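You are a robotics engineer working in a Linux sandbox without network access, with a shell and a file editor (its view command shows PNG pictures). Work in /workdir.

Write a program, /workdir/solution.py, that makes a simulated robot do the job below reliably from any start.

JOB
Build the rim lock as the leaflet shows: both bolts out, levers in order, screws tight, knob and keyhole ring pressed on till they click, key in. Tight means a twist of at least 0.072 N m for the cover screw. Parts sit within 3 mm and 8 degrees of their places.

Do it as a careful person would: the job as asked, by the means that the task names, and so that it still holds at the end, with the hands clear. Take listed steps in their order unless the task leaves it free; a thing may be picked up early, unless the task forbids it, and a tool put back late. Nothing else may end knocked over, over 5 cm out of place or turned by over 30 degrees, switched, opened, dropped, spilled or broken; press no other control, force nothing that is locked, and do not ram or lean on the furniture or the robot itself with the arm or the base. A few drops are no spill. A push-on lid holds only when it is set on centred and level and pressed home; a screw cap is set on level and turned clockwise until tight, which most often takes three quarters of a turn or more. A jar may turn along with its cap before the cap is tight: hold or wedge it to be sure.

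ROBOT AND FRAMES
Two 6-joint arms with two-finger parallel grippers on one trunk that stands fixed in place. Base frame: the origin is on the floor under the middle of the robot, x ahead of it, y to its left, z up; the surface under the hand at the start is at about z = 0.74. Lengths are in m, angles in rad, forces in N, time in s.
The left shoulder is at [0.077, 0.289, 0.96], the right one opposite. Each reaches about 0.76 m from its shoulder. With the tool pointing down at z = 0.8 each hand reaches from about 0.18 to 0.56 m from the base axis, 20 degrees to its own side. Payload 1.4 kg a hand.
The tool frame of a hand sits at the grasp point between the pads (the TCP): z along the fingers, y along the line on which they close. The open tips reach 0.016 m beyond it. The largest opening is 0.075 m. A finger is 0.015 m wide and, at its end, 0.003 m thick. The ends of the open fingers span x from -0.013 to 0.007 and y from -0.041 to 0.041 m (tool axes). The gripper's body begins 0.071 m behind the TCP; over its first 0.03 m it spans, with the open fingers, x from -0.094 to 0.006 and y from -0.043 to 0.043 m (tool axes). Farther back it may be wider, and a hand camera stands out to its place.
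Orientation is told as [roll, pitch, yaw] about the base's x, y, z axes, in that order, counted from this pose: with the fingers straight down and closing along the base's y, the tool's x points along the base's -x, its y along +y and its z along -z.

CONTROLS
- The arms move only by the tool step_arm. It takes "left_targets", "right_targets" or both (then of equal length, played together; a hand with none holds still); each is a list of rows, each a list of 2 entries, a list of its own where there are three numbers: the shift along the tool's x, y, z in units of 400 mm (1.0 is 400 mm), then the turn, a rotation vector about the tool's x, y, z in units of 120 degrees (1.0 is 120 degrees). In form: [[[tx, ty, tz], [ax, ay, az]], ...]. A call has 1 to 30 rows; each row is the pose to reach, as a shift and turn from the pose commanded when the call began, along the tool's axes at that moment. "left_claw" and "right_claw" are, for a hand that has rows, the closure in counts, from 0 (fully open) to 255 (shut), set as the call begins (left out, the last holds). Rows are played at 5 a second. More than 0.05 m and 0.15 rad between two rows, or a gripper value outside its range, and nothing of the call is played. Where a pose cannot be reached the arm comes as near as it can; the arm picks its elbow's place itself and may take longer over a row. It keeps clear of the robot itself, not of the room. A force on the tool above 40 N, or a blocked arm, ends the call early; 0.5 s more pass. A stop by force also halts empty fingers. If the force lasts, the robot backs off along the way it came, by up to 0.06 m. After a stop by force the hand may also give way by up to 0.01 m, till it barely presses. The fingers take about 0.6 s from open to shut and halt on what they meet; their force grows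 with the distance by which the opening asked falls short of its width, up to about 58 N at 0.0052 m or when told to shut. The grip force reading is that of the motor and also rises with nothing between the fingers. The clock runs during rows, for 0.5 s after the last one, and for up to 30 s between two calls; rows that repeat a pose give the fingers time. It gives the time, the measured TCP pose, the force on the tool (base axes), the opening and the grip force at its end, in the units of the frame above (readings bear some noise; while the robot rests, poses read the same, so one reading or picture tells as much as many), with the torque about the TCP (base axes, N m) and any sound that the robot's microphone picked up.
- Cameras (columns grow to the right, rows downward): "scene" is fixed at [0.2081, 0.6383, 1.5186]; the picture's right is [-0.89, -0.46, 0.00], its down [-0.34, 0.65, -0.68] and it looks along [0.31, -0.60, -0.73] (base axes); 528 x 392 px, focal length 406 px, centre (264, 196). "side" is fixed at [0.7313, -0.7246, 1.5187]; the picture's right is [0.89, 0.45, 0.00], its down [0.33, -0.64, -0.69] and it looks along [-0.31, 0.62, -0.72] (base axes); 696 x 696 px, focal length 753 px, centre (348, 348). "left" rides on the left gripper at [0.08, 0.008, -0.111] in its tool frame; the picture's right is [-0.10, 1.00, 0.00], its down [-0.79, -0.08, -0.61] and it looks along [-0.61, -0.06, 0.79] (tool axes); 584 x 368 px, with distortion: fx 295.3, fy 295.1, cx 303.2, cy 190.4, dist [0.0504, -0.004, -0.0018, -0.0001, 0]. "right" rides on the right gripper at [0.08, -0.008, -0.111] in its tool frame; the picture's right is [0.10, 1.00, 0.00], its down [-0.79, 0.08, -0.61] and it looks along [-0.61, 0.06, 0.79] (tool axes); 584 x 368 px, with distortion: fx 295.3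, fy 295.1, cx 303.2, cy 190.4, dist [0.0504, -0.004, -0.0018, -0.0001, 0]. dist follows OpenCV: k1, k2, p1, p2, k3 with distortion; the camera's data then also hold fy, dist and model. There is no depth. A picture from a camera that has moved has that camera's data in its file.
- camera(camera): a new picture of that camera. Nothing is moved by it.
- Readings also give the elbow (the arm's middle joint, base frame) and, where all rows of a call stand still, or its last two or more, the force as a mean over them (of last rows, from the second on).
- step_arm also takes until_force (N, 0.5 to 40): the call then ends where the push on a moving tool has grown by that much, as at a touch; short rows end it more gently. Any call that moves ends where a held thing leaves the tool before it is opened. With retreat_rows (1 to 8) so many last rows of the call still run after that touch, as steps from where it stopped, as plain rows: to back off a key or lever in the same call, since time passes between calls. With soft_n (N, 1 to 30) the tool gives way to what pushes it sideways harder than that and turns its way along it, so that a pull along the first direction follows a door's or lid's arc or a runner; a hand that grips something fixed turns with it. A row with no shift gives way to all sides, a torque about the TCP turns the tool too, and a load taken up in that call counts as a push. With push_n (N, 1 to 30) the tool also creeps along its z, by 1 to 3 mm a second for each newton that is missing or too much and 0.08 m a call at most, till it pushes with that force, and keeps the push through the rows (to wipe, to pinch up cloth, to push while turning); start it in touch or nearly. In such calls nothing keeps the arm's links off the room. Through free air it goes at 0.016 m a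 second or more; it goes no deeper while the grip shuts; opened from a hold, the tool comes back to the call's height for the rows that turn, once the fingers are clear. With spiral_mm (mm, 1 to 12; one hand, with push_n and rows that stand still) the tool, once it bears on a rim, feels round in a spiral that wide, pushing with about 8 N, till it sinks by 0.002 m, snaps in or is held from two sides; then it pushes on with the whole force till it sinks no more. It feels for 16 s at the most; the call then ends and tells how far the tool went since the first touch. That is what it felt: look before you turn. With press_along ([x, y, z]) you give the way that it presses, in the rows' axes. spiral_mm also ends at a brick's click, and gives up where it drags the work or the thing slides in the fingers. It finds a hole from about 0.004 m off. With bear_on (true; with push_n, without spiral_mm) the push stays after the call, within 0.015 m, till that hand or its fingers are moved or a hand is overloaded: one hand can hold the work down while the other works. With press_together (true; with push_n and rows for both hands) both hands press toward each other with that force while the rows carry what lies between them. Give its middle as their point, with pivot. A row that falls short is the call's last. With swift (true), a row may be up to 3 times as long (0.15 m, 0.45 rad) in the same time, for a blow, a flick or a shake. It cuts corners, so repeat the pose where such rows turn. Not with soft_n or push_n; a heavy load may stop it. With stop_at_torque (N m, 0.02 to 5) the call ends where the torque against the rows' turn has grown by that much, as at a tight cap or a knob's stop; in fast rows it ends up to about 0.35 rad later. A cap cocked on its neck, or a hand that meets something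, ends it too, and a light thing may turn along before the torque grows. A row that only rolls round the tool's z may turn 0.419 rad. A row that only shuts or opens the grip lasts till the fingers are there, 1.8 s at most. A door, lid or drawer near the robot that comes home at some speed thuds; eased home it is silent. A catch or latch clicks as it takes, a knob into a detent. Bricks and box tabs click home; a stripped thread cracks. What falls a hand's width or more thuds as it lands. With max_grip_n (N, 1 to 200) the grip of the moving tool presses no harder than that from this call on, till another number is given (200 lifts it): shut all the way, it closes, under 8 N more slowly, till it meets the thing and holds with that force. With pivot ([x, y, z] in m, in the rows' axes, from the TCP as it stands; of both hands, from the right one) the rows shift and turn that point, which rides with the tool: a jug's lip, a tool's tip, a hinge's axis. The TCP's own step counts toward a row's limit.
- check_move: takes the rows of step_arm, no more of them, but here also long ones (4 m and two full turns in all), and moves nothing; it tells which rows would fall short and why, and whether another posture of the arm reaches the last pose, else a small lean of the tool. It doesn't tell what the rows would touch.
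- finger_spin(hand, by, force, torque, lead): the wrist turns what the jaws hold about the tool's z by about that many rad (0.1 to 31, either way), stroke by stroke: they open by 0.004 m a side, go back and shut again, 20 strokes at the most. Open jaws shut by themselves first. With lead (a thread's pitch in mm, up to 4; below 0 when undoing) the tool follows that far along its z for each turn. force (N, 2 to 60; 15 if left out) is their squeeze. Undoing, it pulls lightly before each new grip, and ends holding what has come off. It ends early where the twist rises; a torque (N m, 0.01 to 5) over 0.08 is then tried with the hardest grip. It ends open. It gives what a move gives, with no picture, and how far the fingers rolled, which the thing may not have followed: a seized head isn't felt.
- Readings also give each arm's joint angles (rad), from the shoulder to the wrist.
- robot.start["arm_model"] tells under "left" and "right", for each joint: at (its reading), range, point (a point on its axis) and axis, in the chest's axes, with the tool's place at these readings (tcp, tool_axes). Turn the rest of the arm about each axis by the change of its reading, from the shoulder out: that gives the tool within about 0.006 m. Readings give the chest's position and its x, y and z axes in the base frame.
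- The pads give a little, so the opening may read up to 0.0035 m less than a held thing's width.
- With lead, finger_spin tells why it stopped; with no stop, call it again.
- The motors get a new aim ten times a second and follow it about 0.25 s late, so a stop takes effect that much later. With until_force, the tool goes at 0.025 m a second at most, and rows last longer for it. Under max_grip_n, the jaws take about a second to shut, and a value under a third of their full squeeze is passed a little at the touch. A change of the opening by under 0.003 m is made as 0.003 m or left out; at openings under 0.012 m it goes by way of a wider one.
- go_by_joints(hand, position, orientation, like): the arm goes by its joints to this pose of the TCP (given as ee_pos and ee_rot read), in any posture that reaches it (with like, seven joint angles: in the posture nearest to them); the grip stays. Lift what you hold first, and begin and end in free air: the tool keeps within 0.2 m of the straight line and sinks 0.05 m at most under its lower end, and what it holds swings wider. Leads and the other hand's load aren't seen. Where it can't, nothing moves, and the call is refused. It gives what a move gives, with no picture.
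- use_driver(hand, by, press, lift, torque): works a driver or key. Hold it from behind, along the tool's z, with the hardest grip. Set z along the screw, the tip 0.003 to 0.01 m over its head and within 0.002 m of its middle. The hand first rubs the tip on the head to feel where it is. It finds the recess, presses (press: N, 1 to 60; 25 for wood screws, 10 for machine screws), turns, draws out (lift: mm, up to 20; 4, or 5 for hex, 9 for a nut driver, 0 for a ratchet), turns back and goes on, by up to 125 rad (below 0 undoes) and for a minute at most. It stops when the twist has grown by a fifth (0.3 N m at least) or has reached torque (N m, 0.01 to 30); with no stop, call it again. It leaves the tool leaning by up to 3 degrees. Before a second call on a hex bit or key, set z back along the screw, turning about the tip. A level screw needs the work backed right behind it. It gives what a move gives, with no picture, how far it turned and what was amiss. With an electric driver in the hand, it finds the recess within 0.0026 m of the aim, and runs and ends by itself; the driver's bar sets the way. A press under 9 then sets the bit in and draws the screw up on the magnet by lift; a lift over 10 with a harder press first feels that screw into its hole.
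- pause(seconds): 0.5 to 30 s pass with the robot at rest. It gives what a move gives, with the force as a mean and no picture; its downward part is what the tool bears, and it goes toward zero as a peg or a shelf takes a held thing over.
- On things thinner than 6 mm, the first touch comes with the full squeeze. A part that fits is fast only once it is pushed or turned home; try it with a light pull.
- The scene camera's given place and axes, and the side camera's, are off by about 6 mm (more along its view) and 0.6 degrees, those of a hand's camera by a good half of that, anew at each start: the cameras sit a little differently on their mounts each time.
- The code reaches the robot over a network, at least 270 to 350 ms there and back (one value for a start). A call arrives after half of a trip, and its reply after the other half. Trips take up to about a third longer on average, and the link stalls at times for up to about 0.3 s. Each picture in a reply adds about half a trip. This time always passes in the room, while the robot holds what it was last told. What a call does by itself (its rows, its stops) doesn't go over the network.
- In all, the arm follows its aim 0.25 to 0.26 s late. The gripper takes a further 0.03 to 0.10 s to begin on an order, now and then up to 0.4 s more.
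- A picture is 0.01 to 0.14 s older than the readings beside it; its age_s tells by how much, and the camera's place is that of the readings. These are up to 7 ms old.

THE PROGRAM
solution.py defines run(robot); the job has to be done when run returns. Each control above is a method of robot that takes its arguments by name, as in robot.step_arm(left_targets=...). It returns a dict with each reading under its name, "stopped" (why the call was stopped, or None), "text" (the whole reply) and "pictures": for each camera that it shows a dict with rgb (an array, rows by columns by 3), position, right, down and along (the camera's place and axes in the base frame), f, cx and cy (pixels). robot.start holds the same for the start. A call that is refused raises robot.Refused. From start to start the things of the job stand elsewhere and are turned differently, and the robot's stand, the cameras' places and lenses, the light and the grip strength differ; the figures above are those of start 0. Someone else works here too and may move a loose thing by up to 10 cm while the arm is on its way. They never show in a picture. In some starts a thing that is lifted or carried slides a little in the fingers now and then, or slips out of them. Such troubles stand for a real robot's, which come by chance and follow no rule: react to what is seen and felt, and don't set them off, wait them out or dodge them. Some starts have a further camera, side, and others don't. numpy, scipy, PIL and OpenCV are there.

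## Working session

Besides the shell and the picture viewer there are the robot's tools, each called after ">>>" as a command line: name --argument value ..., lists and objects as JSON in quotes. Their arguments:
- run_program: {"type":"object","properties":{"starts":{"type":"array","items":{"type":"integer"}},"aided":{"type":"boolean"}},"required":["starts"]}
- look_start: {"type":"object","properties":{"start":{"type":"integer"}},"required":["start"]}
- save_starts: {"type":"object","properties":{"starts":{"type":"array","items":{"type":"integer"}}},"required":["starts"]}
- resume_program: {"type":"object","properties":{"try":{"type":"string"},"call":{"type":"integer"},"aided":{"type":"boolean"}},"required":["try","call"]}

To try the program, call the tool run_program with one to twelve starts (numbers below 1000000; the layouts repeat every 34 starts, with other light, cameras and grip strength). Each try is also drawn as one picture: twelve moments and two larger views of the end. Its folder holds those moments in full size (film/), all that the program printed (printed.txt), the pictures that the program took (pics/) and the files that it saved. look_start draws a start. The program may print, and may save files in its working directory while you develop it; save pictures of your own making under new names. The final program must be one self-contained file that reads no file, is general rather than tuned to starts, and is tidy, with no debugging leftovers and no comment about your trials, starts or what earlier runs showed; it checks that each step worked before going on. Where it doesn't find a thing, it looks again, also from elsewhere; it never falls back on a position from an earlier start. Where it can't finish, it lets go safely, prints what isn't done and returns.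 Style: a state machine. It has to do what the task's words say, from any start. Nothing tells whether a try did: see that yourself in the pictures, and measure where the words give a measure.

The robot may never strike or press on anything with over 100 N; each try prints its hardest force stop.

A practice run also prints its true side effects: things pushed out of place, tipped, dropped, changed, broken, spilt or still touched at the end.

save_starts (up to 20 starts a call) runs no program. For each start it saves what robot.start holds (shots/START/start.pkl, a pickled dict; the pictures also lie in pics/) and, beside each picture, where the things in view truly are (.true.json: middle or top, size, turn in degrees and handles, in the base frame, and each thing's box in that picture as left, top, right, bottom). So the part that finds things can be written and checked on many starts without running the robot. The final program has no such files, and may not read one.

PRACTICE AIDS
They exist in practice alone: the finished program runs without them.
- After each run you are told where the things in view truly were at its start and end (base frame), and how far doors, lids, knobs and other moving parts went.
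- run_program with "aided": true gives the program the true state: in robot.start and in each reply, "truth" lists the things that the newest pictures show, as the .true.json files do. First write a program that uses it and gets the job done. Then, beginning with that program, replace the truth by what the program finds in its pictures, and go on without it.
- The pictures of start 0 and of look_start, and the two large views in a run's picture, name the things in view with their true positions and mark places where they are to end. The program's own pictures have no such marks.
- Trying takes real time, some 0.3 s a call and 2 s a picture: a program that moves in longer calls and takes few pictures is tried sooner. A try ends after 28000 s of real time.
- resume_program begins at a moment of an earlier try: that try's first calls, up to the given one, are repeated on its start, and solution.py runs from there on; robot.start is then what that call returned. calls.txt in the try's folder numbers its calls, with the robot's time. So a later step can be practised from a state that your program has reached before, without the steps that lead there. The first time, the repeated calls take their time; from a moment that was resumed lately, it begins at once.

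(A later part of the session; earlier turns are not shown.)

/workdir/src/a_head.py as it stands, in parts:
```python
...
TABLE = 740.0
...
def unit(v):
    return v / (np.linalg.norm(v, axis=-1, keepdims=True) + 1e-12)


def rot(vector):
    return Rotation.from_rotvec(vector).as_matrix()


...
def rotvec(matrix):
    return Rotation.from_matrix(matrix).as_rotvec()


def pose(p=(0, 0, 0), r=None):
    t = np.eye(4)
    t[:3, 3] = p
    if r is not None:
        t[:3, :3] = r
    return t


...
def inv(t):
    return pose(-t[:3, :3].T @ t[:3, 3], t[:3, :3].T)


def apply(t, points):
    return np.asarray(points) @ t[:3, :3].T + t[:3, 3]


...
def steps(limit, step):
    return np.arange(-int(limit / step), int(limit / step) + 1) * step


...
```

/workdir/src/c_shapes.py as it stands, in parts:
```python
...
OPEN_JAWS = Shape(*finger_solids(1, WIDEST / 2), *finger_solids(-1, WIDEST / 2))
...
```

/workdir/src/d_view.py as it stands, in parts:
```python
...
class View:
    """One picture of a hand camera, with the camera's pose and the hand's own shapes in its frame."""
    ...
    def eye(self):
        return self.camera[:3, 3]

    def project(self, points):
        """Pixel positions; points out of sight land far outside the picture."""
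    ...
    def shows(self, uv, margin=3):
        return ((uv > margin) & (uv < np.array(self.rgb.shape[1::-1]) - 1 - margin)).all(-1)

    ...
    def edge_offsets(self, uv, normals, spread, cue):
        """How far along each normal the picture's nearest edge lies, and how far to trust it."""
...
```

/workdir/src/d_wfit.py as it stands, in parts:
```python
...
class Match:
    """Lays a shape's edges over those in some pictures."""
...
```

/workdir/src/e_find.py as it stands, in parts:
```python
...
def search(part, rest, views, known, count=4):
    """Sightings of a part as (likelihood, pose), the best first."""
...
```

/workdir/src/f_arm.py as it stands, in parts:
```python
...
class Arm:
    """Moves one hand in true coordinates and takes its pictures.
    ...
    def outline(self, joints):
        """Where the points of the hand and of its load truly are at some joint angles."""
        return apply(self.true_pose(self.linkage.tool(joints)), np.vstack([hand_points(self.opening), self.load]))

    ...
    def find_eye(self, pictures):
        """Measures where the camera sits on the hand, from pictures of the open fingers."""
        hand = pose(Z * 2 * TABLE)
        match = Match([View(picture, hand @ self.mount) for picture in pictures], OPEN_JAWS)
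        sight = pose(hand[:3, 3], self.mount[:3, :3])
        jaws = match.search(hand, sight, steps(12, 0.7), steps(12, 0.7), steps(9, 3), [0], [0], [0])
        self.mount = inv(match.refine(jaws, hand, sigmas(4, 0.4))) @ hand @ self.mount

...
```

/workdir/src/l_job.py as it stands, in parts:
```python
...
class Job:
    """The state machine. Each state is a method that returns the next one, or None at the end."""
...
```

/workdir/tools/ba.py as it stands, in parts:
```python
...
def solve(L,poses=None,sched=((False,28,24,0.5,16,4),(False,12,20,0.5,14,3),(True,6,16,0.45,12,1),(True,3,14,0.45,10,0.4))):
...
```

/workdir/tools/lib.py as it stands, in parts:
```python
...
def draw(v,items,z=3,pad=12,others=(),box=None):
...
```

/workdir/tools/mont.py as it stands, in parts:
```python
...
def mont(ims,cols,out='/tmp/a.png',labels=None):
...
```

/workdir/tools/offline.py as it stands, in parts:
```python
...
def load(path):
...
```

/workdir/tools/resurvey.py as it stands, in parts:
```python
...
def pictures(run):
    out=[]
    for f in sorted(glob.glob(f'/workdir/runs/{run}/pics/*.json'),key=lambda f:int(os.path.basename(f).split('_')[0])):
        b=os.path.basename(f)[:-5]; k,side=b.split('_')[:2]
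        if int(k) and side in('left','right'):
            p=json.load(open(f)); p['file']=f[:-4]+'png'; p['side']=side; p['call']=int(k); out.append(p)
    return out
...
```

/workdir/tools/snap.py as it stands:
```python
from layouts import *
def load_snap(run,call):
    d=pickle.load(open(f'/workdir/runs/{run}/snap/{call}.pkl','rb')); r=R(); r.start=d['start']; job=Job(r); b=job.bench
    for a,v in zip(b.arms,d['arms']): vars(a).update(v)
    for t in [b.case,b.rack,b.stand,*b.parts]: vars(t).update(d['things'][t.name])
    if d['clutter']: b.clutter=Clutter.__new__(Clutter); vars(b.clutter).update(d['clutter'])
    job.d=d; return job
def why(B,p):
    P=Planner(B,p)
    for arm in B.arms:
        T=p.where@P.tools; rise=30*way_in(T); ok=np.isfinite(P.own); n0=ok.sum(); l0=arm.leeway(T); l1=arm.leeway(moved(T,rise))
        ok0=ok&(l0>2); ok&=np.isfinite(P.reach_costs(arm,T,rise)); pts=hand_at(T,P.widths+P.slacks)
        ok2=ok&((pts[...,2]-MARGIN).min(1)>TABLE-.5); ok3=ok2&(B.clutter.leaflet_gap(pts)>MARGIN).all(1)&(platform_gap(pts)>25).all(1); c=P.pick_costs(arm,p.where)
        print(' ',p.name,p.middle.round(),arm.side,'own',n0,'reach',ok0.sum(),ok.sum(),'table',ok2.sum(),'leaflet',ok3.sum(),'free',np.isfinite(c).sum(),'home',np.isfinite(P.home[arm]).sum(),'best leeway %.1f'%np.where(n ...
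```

View /workdir/start0/pics/000_scene.png

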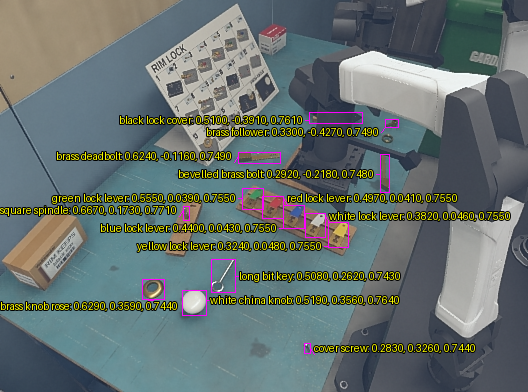

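View /workdir/start0/pics/000_left.png

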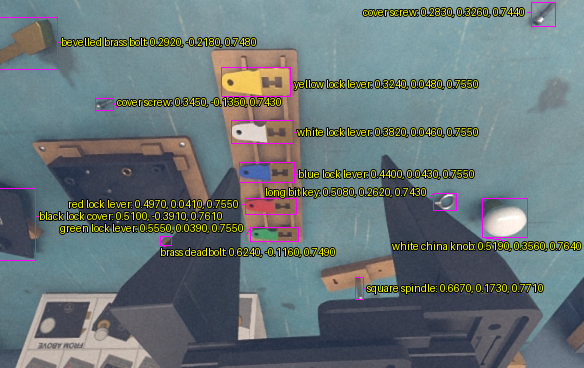

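```bash
cd /workdir && ls runs/016_start19 runs/016_start19/pics | head -30; cat tools/resurvey.py | head -40; ls shots/19 shots/19/pics; cat shots/19/pics/*left.json
```

```text
runs/016_start19:
calls.txt
events.pkl
film
film.png
log.txt
pics
printed.txt
sight.pkl
snap
solution.py

runs/016_start19/pics:
000_left.json
000_left.png
000_right.json
000_right.png
000_scene.json
000_scene.png
000_side.json
000_side.png
012_right.json
012_right.png
016_right.json
016_right.png
020_right.json
020_right.png
024_right.json
024_right.png
028_right.json
import sys; sys.path.insert(0,'/workdir/tools')
from snap import *
import json
def pictures(run):
    out=[]
    for f in sorted(glob.glob(f'/workdir/runs/{run}/pics/*.json'),key=lambda f:int(os.path.basename(f).split('_')[0])):
        b=os.path.basename(f)[:-5]; k,side=b.split('_')[:2]
        if int(k) and side in('left','right'):
            p=json.load(open(f)); p['file']=f[:-4]+'png'; p['side']=side; p['call']=int(k); out.append(p)
    return out
def resurvey(run,keep=None):
    d=pickle.load(open(f'/workdir/runs/{run}/snap/0.pkl','rb')); r=R(); r.start=d['start']; B=Job(r).bench; P=pictures(run)
    nominal={a.side:a.mount.copy() for a in B.arms}
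    def look(a):
        p=P.pop(0); assert p['side']==a.side; p['rgb']=cv2.imread(p['file'])[:,:,::-1].copy()
        rd=camera_pose(p)@inv(nominal[a.side]); q=a.linkage.joints(rd)[0]; a.play_taken=np.clip(a.play_taken+a.swing-q,-a.PLAY,a.PLAY); a.swing=q
        a.reading=nudged(rd,np.r_[0,0,0,Z*a.play_taken],a.linkage.base)
        v=View(p); v.arm,v.reading,v.shapes=a,a.reading,hand_shapes(75); a.place(v); return v
    for a in B.arms:
        a.look=lambda a=a:look(a); a.travel=a.set_opening=a.park=lambda *x:None
    cal=B.calibrate
    def calibrate(s): B.last=s; cal(s)
    B.calibrate=calibrate
    B.survey(); return B
def save_sightings(run):
    B=resurvey(run); T=[B.case,B.rack,B.stand,*B.parts]
    pickle.dump(([(a.mount,a.errors) for a in B.arms],{t.name:t.where for t in T},[(B.arms.index(s.view.arm),s.view.reading,s.thing.name,s.seen,s.weight) for s in B.last]),open(f'/workdir/runs/{run}/sight.pkl','wb'))
def load_sightings(run):
    d=pickle.load(open(f'/workdir/runs/{run}/snap/0.pkl','rb')); r=R(); r.start=d['start']; B=Job(r).bench; A,W,SS=pickle.load(open(f'/workdir/runs/{run}/sight.pkl','rb'))
    T={t.name:t for t in [B.case,B.rack,B.stand,*B.parts]}
    for a,(m,e) in zip(B.arms,A): a.mount,a.errors=m,np.r_[e,np.zeros(len(Arm.ERROR_DOUBT)-len(e))]
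    for k,w in W.items(): T[k].where=w
    S=[]
    for i,rd,k,seen,w in SS:
        s=Sighting.__new__(Sighting); s.view=R(); s.view.arm,s.view.reading=B.arms[i],rd; s.thing,s.seen,s.weight=T[k],seen,w; S.append(s)
    return B,S
if __name__=='__main__':
    for run in sys.argv[1:]: t=time.time(); save_sightings(run); print(run,time.time()-t,flush=True)
shots/19:
pics
start.pkl

shots/19/pics:
000_left.json
000_left.png
000_left.true.json
000_right.json
000_right.png
000_right.true.json
000_scene.json
000_scene.png
000_scene.true.json
000_side.json
000_side.png
000_side.true.json
{"position": [0.2423, 0.0956, 1.0753], "right": [0.1004, 0.995, -0.0027], "down": [0.79, -0.0781, 0.6082], "along": [0.6049, -0.0632, -0.7937], "f": 295.3, "cx": 303.2, "cy": 190.4, "fy": 295.1, "dist": [0.0504, -0.004, -0.0018, -0.0001, 0], "model": "radial", "age_s": 0.021}
```

```bash
cd /workdir && export OMP_NUM_THREADS=1 && cat > /tmp/eye.py <<'E'
import sys; sys.path.insert(0,'/workdir/tools')
from resurvey import *
ims=[];labels=[]
for run in sys.argv[1:]:
    d=pickle.load(open(f'/workdir/runs/{run}/snap/0.pkl','rb')); r=R(); r.start=d['start']; B=Job(r).bench; P=pictures(run)
    for a in B.arms:
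        ps=[p for p in P if p['side']==a.side][:6]
        for p in ps: p['rgb']=cv2.imread(p['file'])[:,:,::-1].copy()
        nom=a.mount.copy(); res=[]
        for sel in ([0,1,2,3],[0],[1],[2],[3],[4],[5]):
            a.mount=nom.copy(); a.find_eye([ps[k] for k in sel]); res.append(a.mount.copy())
        print(run,a.side,ps[0]['f'],nom[:3,3],[m[:3,3].round(1) for m in res], np.degrees(rotvec(nom[:3,:3].T@res[0][:3,:3])))
        hand=pose(Z*2*TABLE); v=View(ps[1],hand@res[0]); ims.append(draw(v,[(OPEN_JAWS,hand)],z=4,box=[(190,140),(410,260)],pad=0)); labels.append(run+a.side)
mont(ims,2,labels=labels)
E
timeout 300 python3 /tmp/eye.py 016_start19
```

```text
016_start19 right 295.3 [  80.4    -7.73 -110.98] [array([  81. ,   -8.8, -113.5]), array([  80. ,   -9.5, -114.3]), array([  81. ,   -8.9, -113.6]), array([  80.6,   -8.8, -113.8]), array([  79.9,   -9.9, -110.9]), array([  79.8,   -9.9, -111. ]), array([  80.8,   -9.4, -113.9])] [-0.41 -0.39  0.71]
016_start19 left 295.3 [  79.68    7.38 -110.  ] [array([  81.3,    6. , -109.2]), array([  81.1,    6.9, -109.3]), array([  81.1,    5.2, -109.5]), array([  81.4,    5.4, -109.2]), array([  81.1,    6.3, -109.4]), array([  81.1,    6.5, -109.4]), array([  80.9,    7.1, -109.4])] [-0.45 -0.09 -0.17]
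```

View /tmp/a.png

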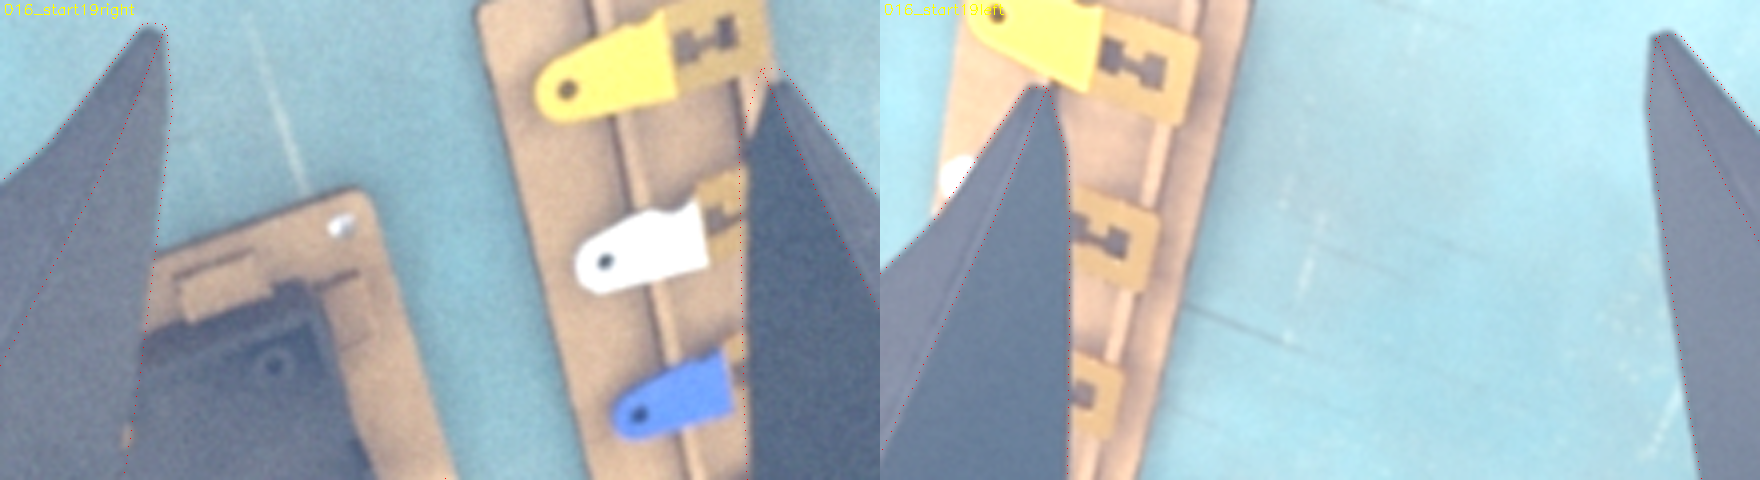

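```bash
cd /workdir && export OMP_NUM_THREADS=1 && cat > /tmp/eye2.py <<'E'
import sys; sys.path.insert(0,'/workdir/tools')
from resurvey import *
ims=[];labels=[]
run=sys.argv[1]
d=pickle.load(open(f'/workdir/runs/{run}/snap/0.pkl','rb')); r=R(); r.start=d['start']; B=Job(r).bench; P=pictures(run)
for a in B.arms[:1]:
    ps=[p for p in P if p['side']==a.side][:12]
    for p in ps: p['rgb']=cv2.imread(p['file'])[:,:,::-1].copy()
    a.find_eye(ps[:4]); hand=pose(Z*2*TABLE)
    m=dict(ps[0],rgb=np.mean([p['rgb'] for p in ps],0).astype(np.uint8))
    v=View(m,hand@a.mount); im=draw(v,[(OPEN_JAWS,hand)],z=4,box=[(90,130),(490,367)],pad=0); ims.append(im); labels.append(run+a.side)
mont(ims,1,labels=labels)
E
timeout 300 python3 /tmp/eye2.py 016_start19
```

```text
(no output)
```

View /tmp/a.png

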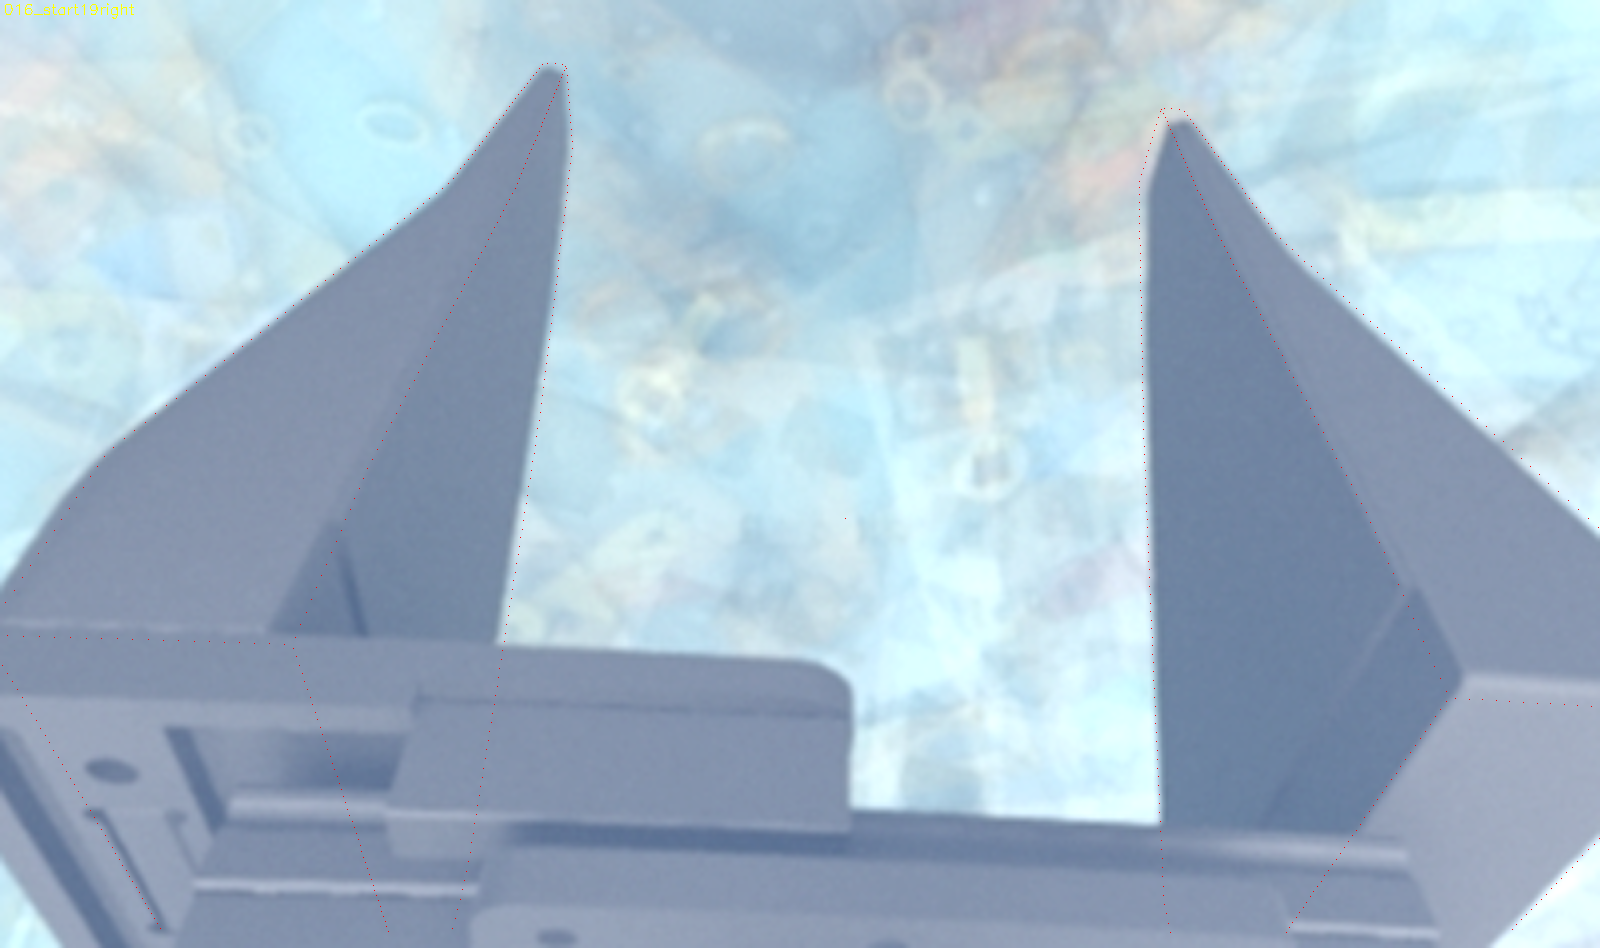

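```bash
cd /workdir && python3 - <<'E'
import json,glob,collections
c=collections.Counter()
for f in glob.glob('shots/*/pics/000_left.json')+glob.glob('shots/*/pics/000_right.json'):
    p=json.load(open(f)); c[(p['f'],p['fy'],p['cx'],p['cy'],tuple(p['dist']))]+=1
print(c)
E
cat tools/mont.py; ls runs/01[2-6]*/pics/*.png | awk -F/ '{print $2}' | uniq -c
```

```text
Counter({(295.3, 295.1, 303.2, 190.4, (0.0504, -0.004, -0.0018, -0.0001, 0)): 68})
import cv2, numpy as np
def mont(ims,cols,out='/tmp/a.png',labels=None):
    h=max(i.shape[0] for i in ims); w=max(i.shape[1] for i in ims)
    W=np.zeros((h*((len(ims)+cols-1)//cols),w*cols,3),np.uint8)
    for k,i in enumerate(ims):
        if i.ndim==2: i=np.dstack([i]*3)
        y,x=(k//cols)*h,(k%cols)*w; W[y:y+i.shape[0],x:x+i.shape[1]]=i
        if labels: cv2.putText(W,str(labels[k]),(x+3,y+14),cv2.FONT_HERSHEY_SIMPLEX,0.5,(255,255,0),1)
    cv2.imwrite(out,W[:,:,::-1])
     30 012_start0
     30 012_start12
     30 012_start15
     30 012_start22
     28 013_start0
     41 013_start2
     42 013_start3
     36 013_start4
      8 014_start2
      5 015_start4
     39 016_start0
     32 016_start16
     86 016_start19
     41 016_start7
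```

```bash
cd /workdir && export OMP_NUM_THREADS=1 && cat > tools/handfit.py <<'E'
import sys; sys.path.insert(0,'/workdir/tools')
from resurvey import *
HANDP=pose(Z*2*TABLE)
NOM={s:pose((80,8*k,-111),Rotation.from_matrix(np.array([[-0.10*k,1,0],[-0.79,-0.08*k,-0.61],[-0.61,-0.06*k,0.79]]).T).as_matrix()) for s,k in(('left',1),('right',-1))}
def data():
    out=[]
    for n in range(34):
        r=R(); r.start=pickle.load(open(f'/workdir/shots/{n}/start.pkl','rb'))
        for s in('right','left'): out.append((n,s,r.start['pictures'][s],Arm(r,s).mount,1))
    for run in '012_start0 012_start12 012_start15 012_start22 013_start2 013_start3 013_start4 016_start16 016_start19 016_start7'.split():
        P=pictures(run); n=int(run.split('start')[1])
        for s in('right','left'):
            ps=[p for p in P if p['side']==s][:6 if run[:3]=='013' else 12]
            m=dict(ps[0],rgb=np.mean([cv2.imread(p['file'])[:,:,::-1] for p in ps],0).astype(np.uint8))
            out.append((n,s,m,[o for o in out if o[:2]==(n,s)][0][3],len(ps)))
    return out
if __name__=='__main__':
    D=data(); pickle.dump(D,open('/tmp/hands.pkl','wb'))
    for s in('right','left'):
        M=np.array([d[3] for d in D if d[1]==s and d[4]==1]); print(s,M[:,:3,3].mean(0),M[:,:3,3].std(0),np.degrees([rotvec(m[:3,:3]@M[0,:3,:3].T) for m in M]).std(0)); print(M.mean(0))
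    ims=[cv2.resize(d[2]['rgb'][120:,60:540],None,fx=.8,fy=.8) for d in D if d[4]>1][:16]; mont(ims,4,labels=[d[:2] for d in D if d[4]>1])
E
timeout 500 python3 tools/handfit.py
```

```text
right [  80.53   -7.53 -110.64] [0.51 0.29 0.62] [0.08 0.08 0.06]
[[   0.1    -0.79   -0.61   80.53]
 [   1.      0.08    0.06   -7.53]
 [   0.     -0.61    0.79 -110.64]
 [   0.      0.      0.      1.  ]]
left [  80.7     8.08 -110.17] [0.59 0.71 0.31] [0.06 0.07 0.07]
[[  -0.1    -0.79   -0.61   80.7 ]
 [   1.     -0.08   -0.06    8.08]
 [  -0.     -0.61    0.79 -110.17]
 [   0.      0.      0.      1.  ]]
```

View /tmp/a.png

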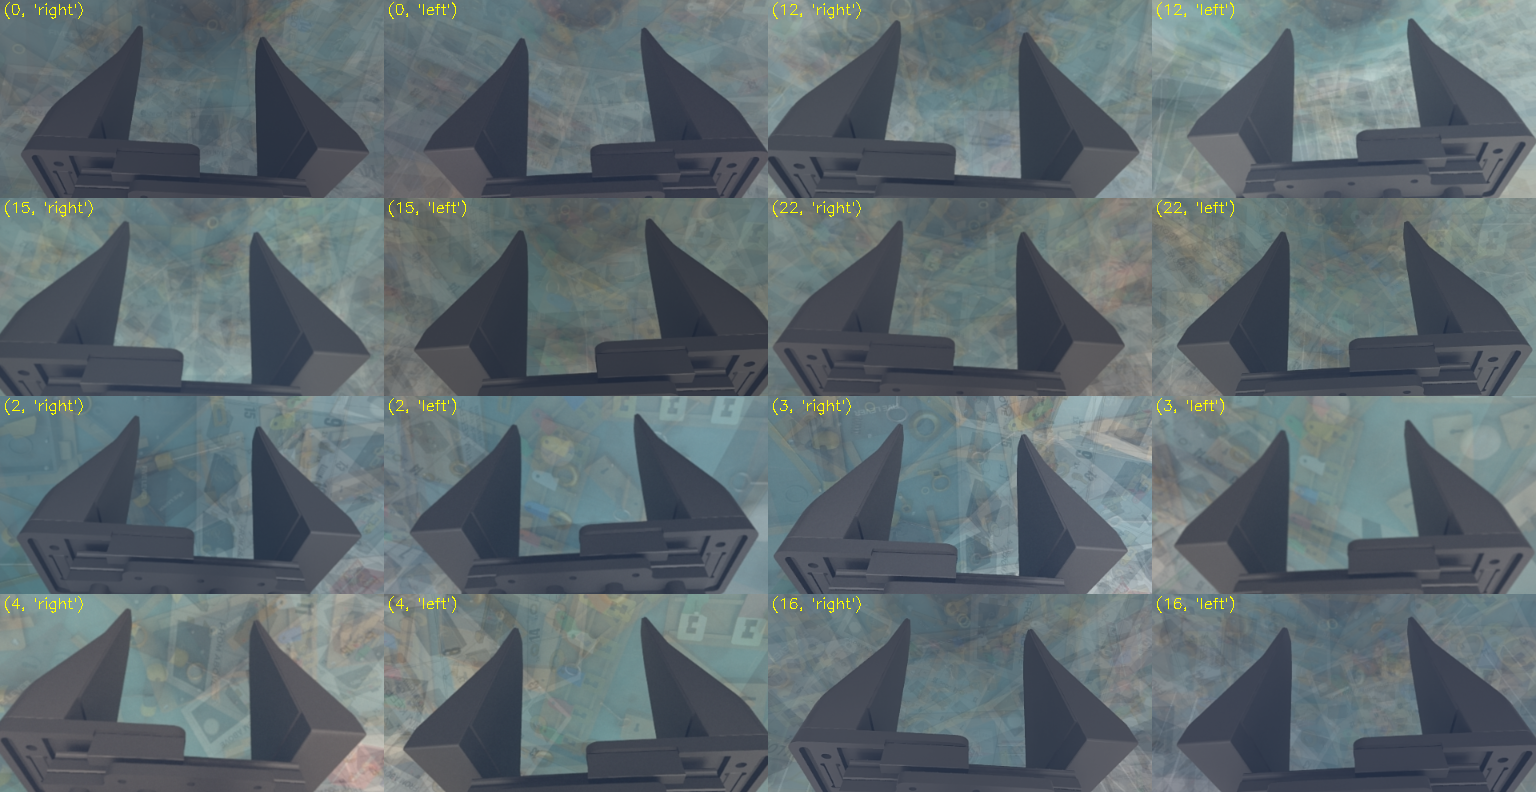

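```bash
cd /workdir && export OMP_NUM_THREADS=1 && cat > tools/handfit2.py <<'E'
import sys; sys.path.insert(0,'/workdir/tools')
from handfit import *
D=pickle.load(open('/tmp/hands.pkl','rb'))
P0=dict(tx=5.1,tz=16,bx=-6.8,tu=2.8,t0=0,i1x=-27.1,i1z=-11.6,i1u=0,i2x=-52,i2z=-38,i2u=2,o1x=6.3,o1u=6.7,o1z=-11.6,o2x=6.3,o2u=18,o2z=-39,rx=6.3,rz=-49.5,px=-10,pz=-66.5,ex=6.3,ez=-49)
SIG=dict(tx=2,tz=2,bx=2,tu=1,t0=.01,i1x=4,i1z=4,i1u=.01,i2x=4,i2z=.01,i2u=2,o1x=2,o1u=2,o1z=4,o2x=2,o2u=4,o2z=.01,rx=4,rz=4,px=8,pz=8,ex=3,ez=3)
K=list(P0)
def segs(p):
    p=dict(zip(K,p)); g=lambda *n:[p[k] if isinstance(k,str) else k for k in n]
    line=np.array([g('i2x','i2u','i2z'),g('i1x','i1u','i1z'),g('bx','t0','tz'),g('tx','t0','tz'),g('tx','tu','tz'),g('o1x','o1u','o1z'),g('o2x','o2u','o2z')])
    S=[]
    for s in(1,-1):
        L=(line+(0,37.5,0))*(1,s,1); S+=list(zip(L,L[1:]))
    S+=[(np.array(g('rx',-28,'rz')),np.array(g('rx',-4,'rz'))),(np.array(g('px',6,'pz')),np.array(g('px',20,'pz')))]
    return S
N=[max(2,int(np.linalg.norm(b-a)/.7)) for a,b in segs(list(P0.values()))]
def wire(p,side):
    m=(1,1 if side=='right' else -1,1); pts=[];tan=[]
    for (a,b),n in zip(segs(p),N):
        pts.append(a+(b-a)*((np.arange(n)+.5)/n)[:,None]); tan.append(np.tile(unit(b-a),(n,1)))
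    return np.vstack(pts)*m,np.vstack(tan)*m
class Sk:
    def __init__(s,p,side): s.p,s.t=wire(p,side)
    def edges(s,eye): return np.c_[s.p,s.t,0*s.p]
    def hides(s,points,eye): return np.zeros(len(points),bool)
NOMM={s:np.mean([d[3] for d in D if d[1]==s],0) for s in('right','left')}
for s in NOMM: NOMM[s][:3,:3]=Rotation.from_matrix(NOMM[s][:3,:3]).as_matrix()
def setcam(v,side,e): v.camera=HANDP@NOMM[side]@pose(e[:3],rot(e[3:6])); v.focal=np.array([295.3,295.1])*(1+e[6])
def fit(D,p,E,free_f,spreads,fixp=False):
    V=[View(d[2]) for d in D]; sig=np.array([SIG[k] for k in K])*(1e-3 if fixp else 1); p0=p.copy() if fixp else np.array(list(P0.values())); es=np.r_[2.5,2.5,4,np.radians([.4]*3),free_f]
    for spread in spreads:
        n=len(K); H=np.zeros((n+7*len(D),)*2); g=np.zeros(len(H)); H[range(n),range(n)]=sig**-2.; g[:n]=-(p-p0)/sig**2; res=[]
        for k,(d,v) in enumerate(zip(D,V)):
            side=d[1]; setcam(v,side,E[k]); pts,tan=wire(p,side); uv,nor,ln=v.outline(apply(HANDP,pts),tan); off,tr=v.edge_offsets(uv,nor,spread,'shade'); tr=tr*v.shows(uv)
            J=[((v.project(apply(HANDP,wire(p+h,side)[0]))-uv)*nor).sum(1)/1e-3 for h in np.eye(n)*1e-3]
            for h in np.eye(7)*1e-4: setcam(v,side,E[k]+h); J.append(((v.project(apply(HANDP,pts))-uv)*nor).sum(1)/1e-4)
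            J=np.array(J).T; w=tr*np.minimum(ln,1.5)/(.5+spread**2)*(2 if d[4]>1 else 1); idx=np.r_[:n,n+7*k:n+7*k+7]
            H[np.ix_(idx,idx)]+=(J.T*w)@J; g[idx]+=J.T@(w*off); H[idx[n:],idx[n:]]+=es**-2.; g[idx[n:]]-=E[k]/es**2; res.append((np.sqrt((w*off**2).sum()/w.sum()),tr.mean()))
        st=np.linalg.solve(H,g)*1.3; p=p+st[:n]; E=E+st[n:].reshape(-1,7)
    return p,E,np.array(res),V
def start(D,p):
    E=[]
    for d in D:
        v=View(d[2],HANDP@NOMM[d[1]]); m=Match([v],Sk(p,d[1])); sight=pose(HANDP[:3,3],NOMM[d[1]][:3,:3])
        j=m.search(HANDP,sight,steps(10,.6),steps(10,.6),steps(12,1.5),[0],[0],[0]); M=inv(NOMM[d[1]])@inv(j)@HANDP@NOMM[d[1]]; E.append(np.r_[M[:3,3],0,0,0,0])
    return np.array(E)
if __name__=='__main__':
    p=np.array(list(P0.values())); Dm=[d for d in D if d[4]>1]; E=start(Dm,p)
    p,E,res,V=fit(Dm,p,E,1e-5,(3,3,2,2,1.5,1.5,1,1,.7,.7)); print(dict(zip(K,p.round(1).tolist()))); print(np.c_[E[:,:3],np.degrees(E[:,3:6]),res])
    p2,E2,res2,_=fit(Dm,p,E,.03,(1.5,1,1,.7,.7,.7)); print(dict(zip(K,p2.round(1).tolist()))); print(np.c_[E2[:,:3],np.degrees(E2[:,3:6]),100*E2[:,6],res2])
    pickle.dump((p,E,p2,E2),open('/tmp/handp.pkl','wb')); ims=[]
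    for k in(2,17): setcam(V[k],Dm[k][1],E[k]); ims.append(draw(V[k],[(type('S',(Sk,),dict(centre=np.zeros(3)))(p,Dm[k][1]),HANDP)],z=3.5,box=[(90,130),(520,367)],pad=0))
    mont(ims,1)
E
timeout 550 python3 tools/handfit2.py
```

```text
{'tx': 5.1, 'tz': 16.5, 'bx': -5.6, 'tu': 2.7, 't0': -0.0, 'i1x': -18.5, 'i1z': 2.3, 'i1u': -0.0, 'i2x': -54.7, 'i2z': -38.0, 'i2u': 2.4, 'o1x': 5.3, 'o1u': 7.4, 'o1z': -10.7, 'o2x': 5.5, 'o2u': 18.9, 'o2z': -39.0, 'rx': 8.8, 'rz': -51.8, 'px': -1.1, 'pz': -69.5, 'ex': 6.3, 'ez': -49.0}
[[-4.39 -2.74 -2.98 -0.26 -0.16 -0.36  0.13  0.75]
 [-2.58 -2.17 -4.48  0.16 -0.07 -0.06  0.09  0.74]
 [-0.74  1.16  4.01  0.43  0.22 -0.3   0.12  0.72]
 [-2.17  2.95 -3.27 -0.1   0.22 -0.3   0.12  0.74]
 [ 1.7  -0.95  5.49  0.21 -0.16  0.12  0.11  0.74]
 [-3.71 -0.06  2.65 -0.26 -0.02  0.26  0.11  0.75]
 [ 0.53 -0.72 -2.5  -0.18 -0.18 -0.31  0.1   0.72]
 [ 0.8  -0.21 -1.98 -0.08  0.12 -0.03  0.11  0.74]
 [-1.93  1.63 -3.86 -0.1  -0.23 -0.08  0.13  0.72]
 [ 1.43  3.94 -3.35  0.2   0.16  0.01  0.09  0.74]
 [-0.43 -3.55 -2.17 -0.14  0.02  0.02  0.13  0.72]
 [ 1.58 -0.78 -0.56 -0.04 -0.22 -0.24  0.11  0.74]
 [ 0.8   4.41  3.09  0.22 -0.03 -0.05  0.11  0.72]
 [-1.21 -0.53  3.31  0.06  0.16 -0.17  0.09  0.74]
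 [-4.62 -1.39 -2.58 -0.1  -0.03 -0.09  0.12  0.72]
 [-0.47 -0.47  0.61 -0.09 -0.08 -0.11  0.1   0.73]
 [-2.27  0.53  0.62  0.09 -0.03  0.2   0.1   0.72]
 [-2.23  0.58 -0.73  0.09  0.05 -0.05  0.12  0.75]
 [-1.45  2.44  6.15  0.05 -0.5  -0.23  0.11  0.72]
 [ 3.15  1.8  -6.85  0.06 -0.19 -0.31  0.1   0.72]]
{'tx': 5.1, 'tz': 16.4, 'bx': -5.5, 'tu': 2.7, 't0': 0.0, 'i1x': -18.5, 'i1z': 2.2, 'i1u': -0.0, 'i2x': -54.2, 'i2z': -38.0, 'i2u': 2.3, 'o1x': 5.5, 'o1u': 7.3, 'o1z': -11.0, 'o2x': 5.9, 'o2u': 18.5, 'o2z': -39.0, 'rx': 7.8, 'rz': -51.1, 'px': -1.1, 'pz': -69.5, 'ex': 6.3, 'ez': -49.0}
[[-4.23 -2.65 -2.56 -0.24 -0.21 -0.36 -0.42  0.12  0.75]
 [-2.63 -2.09 -4.18  0.17 -0.06 -0.06 -0.3   0.09  0.75]
 [-0.64  1.19  4.24  0.43  0.19 -0.3  -0.28  0.12  0.72]
 [-2.29  2.92 -3.42 -0.12  0.26 -0.29  0.06  0.11  0.75]
 [ 1.87 -0.99  5.17  0.19 -0.23  0.12  0.24  0.09  0.74]
 [-3.72  0.02  3.07 -0.24 -0.01  0.26 -0.44  0.09  0.75]
 [ 0.61 -0.69 -2.42 -0.18 -0.21 -0.32 -0.12  0.11  0.72]
 [ 0.68 -0.13 -1.48 -0.06  0.16 -0.03 -0.49  0.09  0.74]
 [-1.82  1.64 -3.81 -0.11 -0.27 -0.09 -0.1   0.12  0.72]
 [ 1.28  3.95 -3.29  0.19  0.21  0.01 -0.14  0.09  0.74]
 [-0.35 -3.47 -1.93 -0.12 -0.    0.02 -0.26  0.13  0.73]
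 [ 1.45 -0.81 -0.83 -0.06 -0.17 -0.23  0.17  0.09  0.74]
 [ 0.91  4.39  2.9   0.21 -0.07 -0.06  0.09  0.11  0.72]
 [-1.3  -0.51  3.37  0.06  0.19 -0.17 -0.12  0.09  0.74]
 [-4.45 -1.29 -2.08 -0.07 -0.08 -0.09 -0.49  0.11  0.72]
 [-0.54 -0.39  0.99 -0.07 -0.06 -0.11 -0.39  0.09  0.73]
 [-2.16  0.53  0.51  0.09 -0.07  0.19  0.04  0.1   0.72]
 [-2.32  0.6  -0.84  0.09  0.08 -0.04  0.04  0.1   0.75]
 [-1.35  2.46  6.36  0.05 -0.54 -0.24 -0.27  0.1   0.72]
 [ 3.    1.87 -6.55  0.08 -0.14 -0.31 -0.31  0.1   0.72]]
```

View /tmp/a.png

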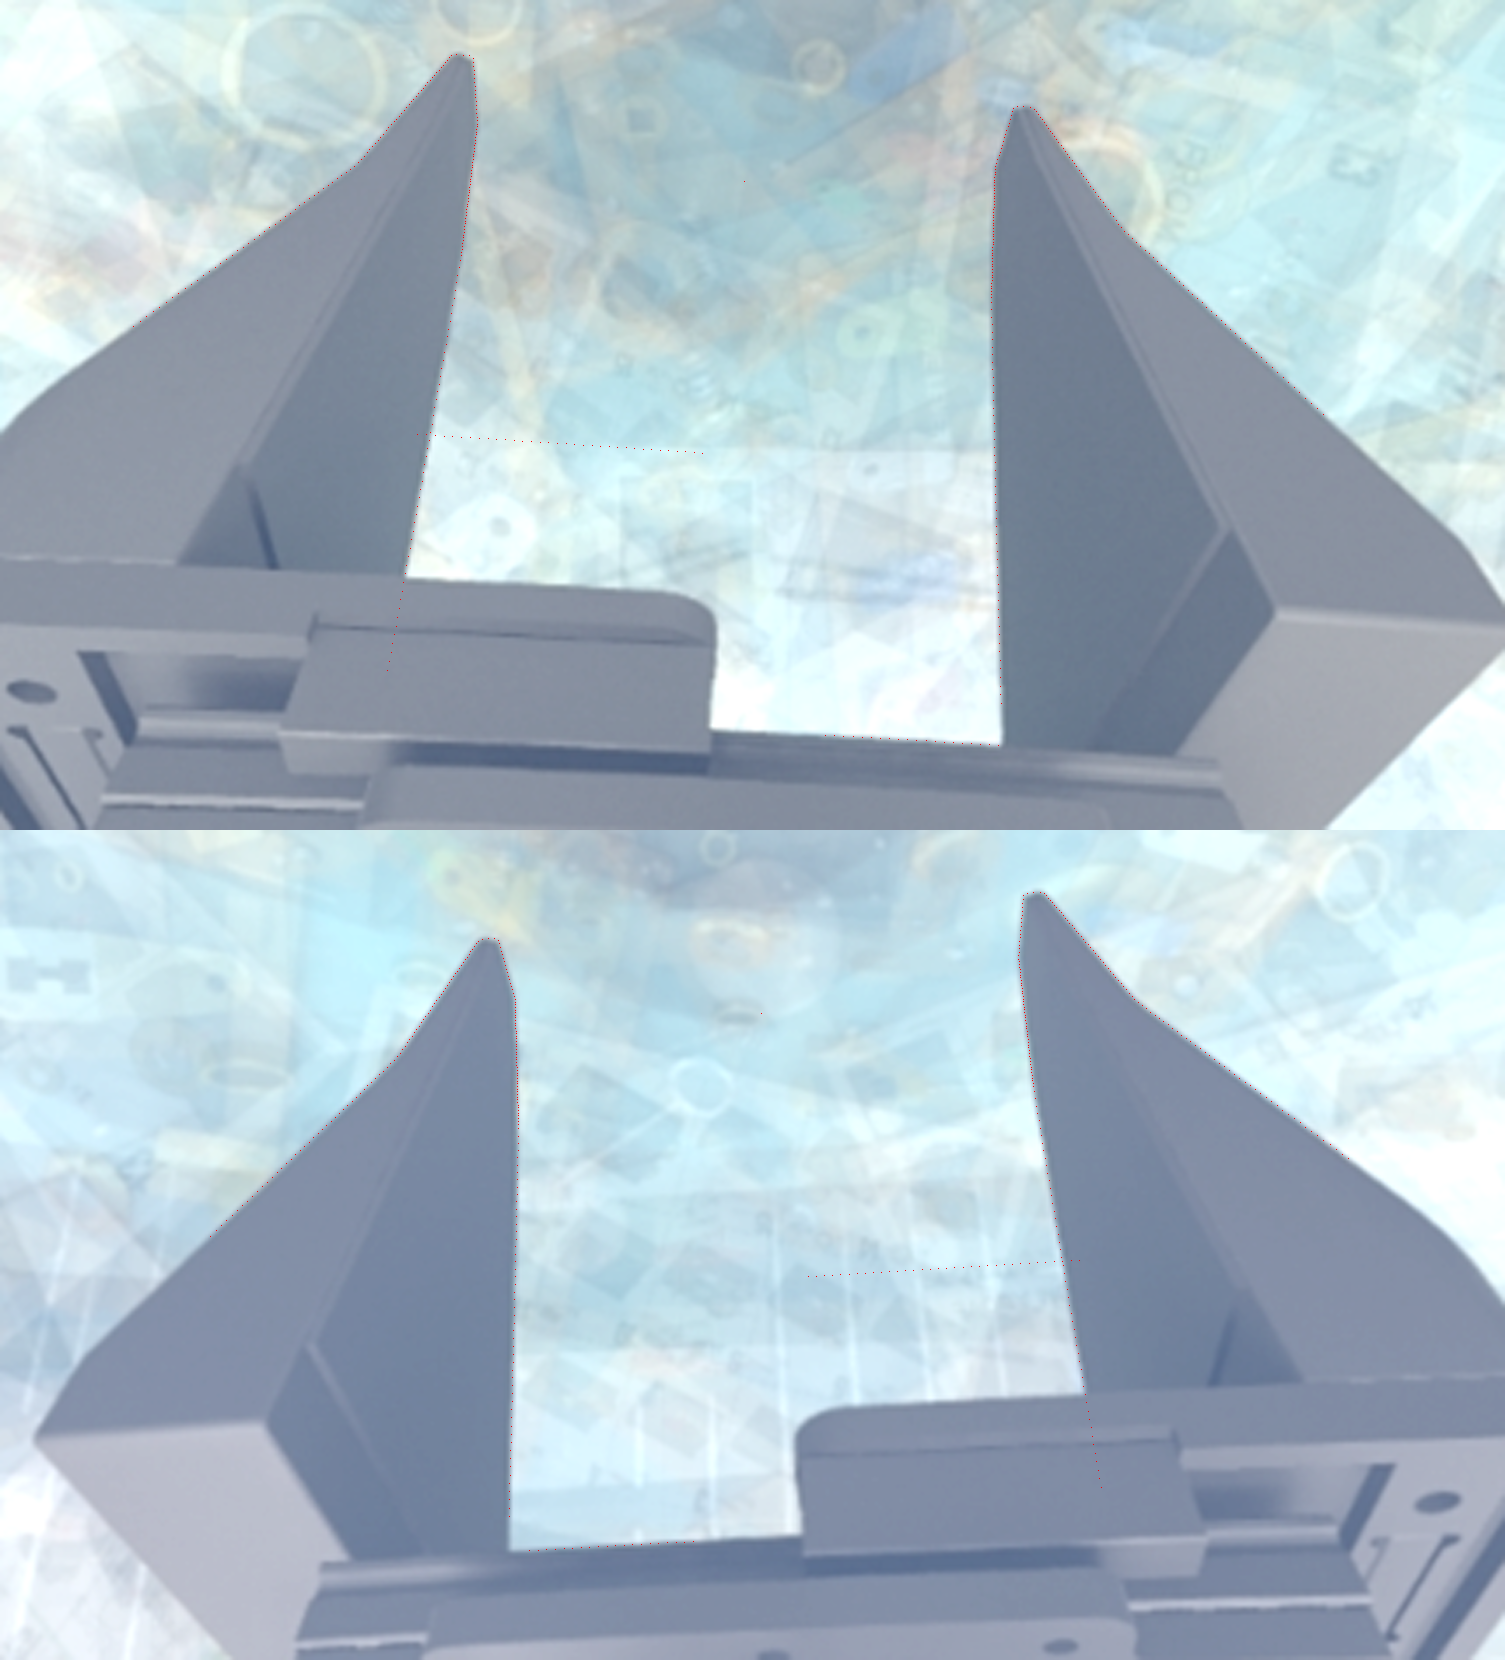

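```bash
cd /workdir && export OMP_NUM_THREADS=1 && cat > /tmp/h3.py <<'E'
import sys; sys.path.insert(0,'/workdir/tools')
from handfit2 import *
import handfit2 as H
p,E,_,_=pickle.load(open('/tmp/handp.pkl','rb')); Dm=[d for d in D if d[4]>1]
p[K.index('rx')],p[K.index('rz')]=6.3,-64; P0['rz']=-64; P0['i1x'],P0['i1z']=-19,2
p,E,res,V=fit(Dm,p,E,1e-5,(4,3,3,2,2,1.5,1,.7,.7)); print(dict(zip(K,p.round(1).tolist()))); print(res.mean(0))
Ds=[d for d in D if d[4]==1]; Es=start(Ds,p); _,Es,rs,_=fit(Ds,p,Es,1e-5,(2.5,2,1.5,1,.7,.7),True); print(rs.T)
for d,e in zip(Dm,E): print(d[:2],e[:3],np.degrees(e[3:6]),(Es[[s[:2] for s in Ds].index(d[:2])]-e)[:3])
ok=rs[:,1]>.6; new=[k for k,d in enumerate(Ds) if ok[k] and d[:2] not in [m[:2] for m in Dm]]
Da=Dm+[Ds[k] for k in new]; Ea=np.r_[E,Es[new]]; p,Ea,res,V=fit(Da,p,Ea,1e-5,(1,.7,.7,.7,.7,.7)); print(len(Da),dict(zip(K,p.round(2).tolist())))
print('mean',Ea[:,:3].mean(0),np.degrees(Ea[:,3:6]).mean(0),'std',Ea[:,:3].std(0),np.degrees(Ea[:,3:6]).std(0),'max',np.abs(Ea[:,:3]).max(0))
for k in(16,17): print(Da[k][:2],(NOMM[Da[k][1]]@pose(Ea[k][:3]))[:3,3])
pickle.dump((p,Ea),open('/tmp/handp3.pkl','wb'))
E
timeout 570 python3 /tmp/h3.py
```

```text
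{'tx': 5.2, 'tz': 16.8, 'bx': -5.5, 'tu': 2.7, 't0': 0.0, 'i1x': -18.3, 'i1z': 2.8, 'i1u': -0.0, 'i2x': -54.5, 'i2z': -38.0, 'i2u': 2.3, 'o1x': 5.5, 'o1u': 7.3, 'o1z': -10.6, 'o2x': 5.8, 'o2u': 18.8, 'o2z': -39.0, 'rx': 7.0, 'rz': -63.2, 'px': -0.7, 'pz': -69.3, 'ex': 6.3, 'ez': -49.0}
[0.12 0.79]
[[0.21 0.25 0.26 0.14 0.21 0.25 0.25 0.19 0.22 0.19 0.26 0.18 0.29 0.23 0.23 0.23 0.33 0.15 0.29 0.19 0.28 0.21 0.26 0.18 0.22 0.34 0.21 0.2  0.31 0.14 0.25 0.2  0.22 0.25 0.24 0.27 0.27 0.28 0.28
  0.22 0.2  0.19 0.24 0.31 0.32 0.23 0.28 0.18 0.26 0.17 0.27 0.27 0.31 0.2  0.2  0.14 0.22 0.2  0.25 0.19 0.24 0.16 0.23 0.14 0.22 0.22 0.26 0.2 ]
 [0.74 0.75 0.65 0.8  0.67 0.74 0.6  0.77 0.68 0.76 0.53 0.81 0.63 0.75 0.67 0.69 0.61 0.82 0.72 0.77 0.77 0.71 0.57 0.79 0.72 0.65 0.69 0.77 0.63 0.79 0.7  0.77 0.72 0.75 0.59 0.7  0.59 0.76 0.66
  0.78 0.76 0.77 0.71 0.73 0.49 0.61 0.68 0.81 0.7  0.77 0.58 0.73 0.49 0.75 0.72 0.8  0.77 0.75 0.62 0.76 0.67 0.76 0.55 0.82 0.51 0.76 0.55 0.79]]
(0, 'right') [-4.27 -3.01 -2.8 ] [-0.27 -0.19 -0.36] [ 0.1  -0.04 -0.01]
(0, 'left') [-2.63 -2.34 -4.3 ] [ 0.19 -0.06 -0.05] [ 0.15 -0.02 -0.  ]
(12, 'right') [-0.64  0.86  4.18] [ 0.4   0.19 -0.29] [ 0.39 -0.12 -0.04]
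(12, 'left') [-2.23  2.73 -3.08] [-0.09  0.24 -0.29] [ 1.22 -0.27 -0.2 ]
(15, 'right') [ 1.77 -1.17  5.65] [ 0.22 -0.19  0.12] [ 0.2  -0.02  0.01]
(15, 'left') [-3.76 -0.17  2.81] [-0.21  0.    0.27] [-0.31 -0.05  0.01]
(22, 'right') [ 0.62 -0.96 -2.32] [-0.18 -0.21 -0.31] [ 0.14  0.3  -0.09]
(22, 'left') [ 0.71 -0.4  -1.8 ] [-0.05  0.15 -0.02] [-0.15 -0.08 -0.01]
(2, 'right') [-1.82  1.38 -3.67] [-0.11 -0.27 -0.08] [ 0.19  0.05 -0.  ]
(2, 'left') [ 1.33  3.73 -3.18] [0.21 0.19 0.02] [0.35 0.05 0.05]
(3, 'right') [-0.38 -3.76 -1.98] [-0.12  0.01  0.01] [ 0.23 -0.02  0.04]
(3, 'left') [ 1.48 -0.95 -0.4 ] [-0.01 -0.19 -0.23] [ 0.07 -0.07  0.02]
(4, 'right') [0.88 4.21 3.25] [ 0.24 -0.05 -0.06] [-0.16  0.2   0.06]
(4, 'left') [-1.3  -0.67  3.47] [ 0.1   0.19 -0.16] [0.22 0.24 0.09]
(16, 'right') [-4.5  -1.61 -2.41] [-0.09 -0.06 -0.1 ] [ 0.36  0.03 -0.04]
(16, 'left') [-0.56 -0.59  0.78] [-0.03 -0.05 -0.1 ] [ 0.31 -0.04  0.02]
(19, 'right') [-2.15  0.36  0.78] [ 0.12 -0.07  0.19] [-0.77  0.25  0.16]
(19, 'left') [-2.28  0.46 -0.56] [ 0.14  0.07 -0.04] [0.24 0.19 0.08]
(7, 'right') [-1.39  2.16  6.32] [ 0.03 -0.53 -0.24] [ 0.13 -0.2  -0.06]
(7, 'left') [ 3.05  1.59 -6.67] [ 0.08 -0.16 -0.3 ] [0.03 0.01 0.01]
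59 {'tx': 5.71, 'tz': 16.05, 'bx': -5.02, 'tu': 2.67, 't0': 0.0, 'i1x': -17.71, 'i1z': 2.04, 'i1u': -0.0, 'i2x': -52.82, 'i2z': -38.0, 'i2u': 2.2, 'o1x': 6.08, 'o1u': 7.27, 'o1z': -11.34, 'o2x': 6.56, 'o2u': 18.32, 'o2z': -39.0, 'rx': 8.21, 'rz': -64.24, 'px': 0.86, 'pz': -70.49, 'ex': 6.3, 'ez': -49.0}
mean [-0.41  0.07  0.14] [ 0.02 -0.08 -0.04] std [2.06 2.03 3.98] [0.21 0.19 0.19] max [ 5.22  4.61 10.48]
(19, 'right') [  80.25   -9.62 -110.85]
(19, 'left') [  81.55    5.74 -111.47]
```

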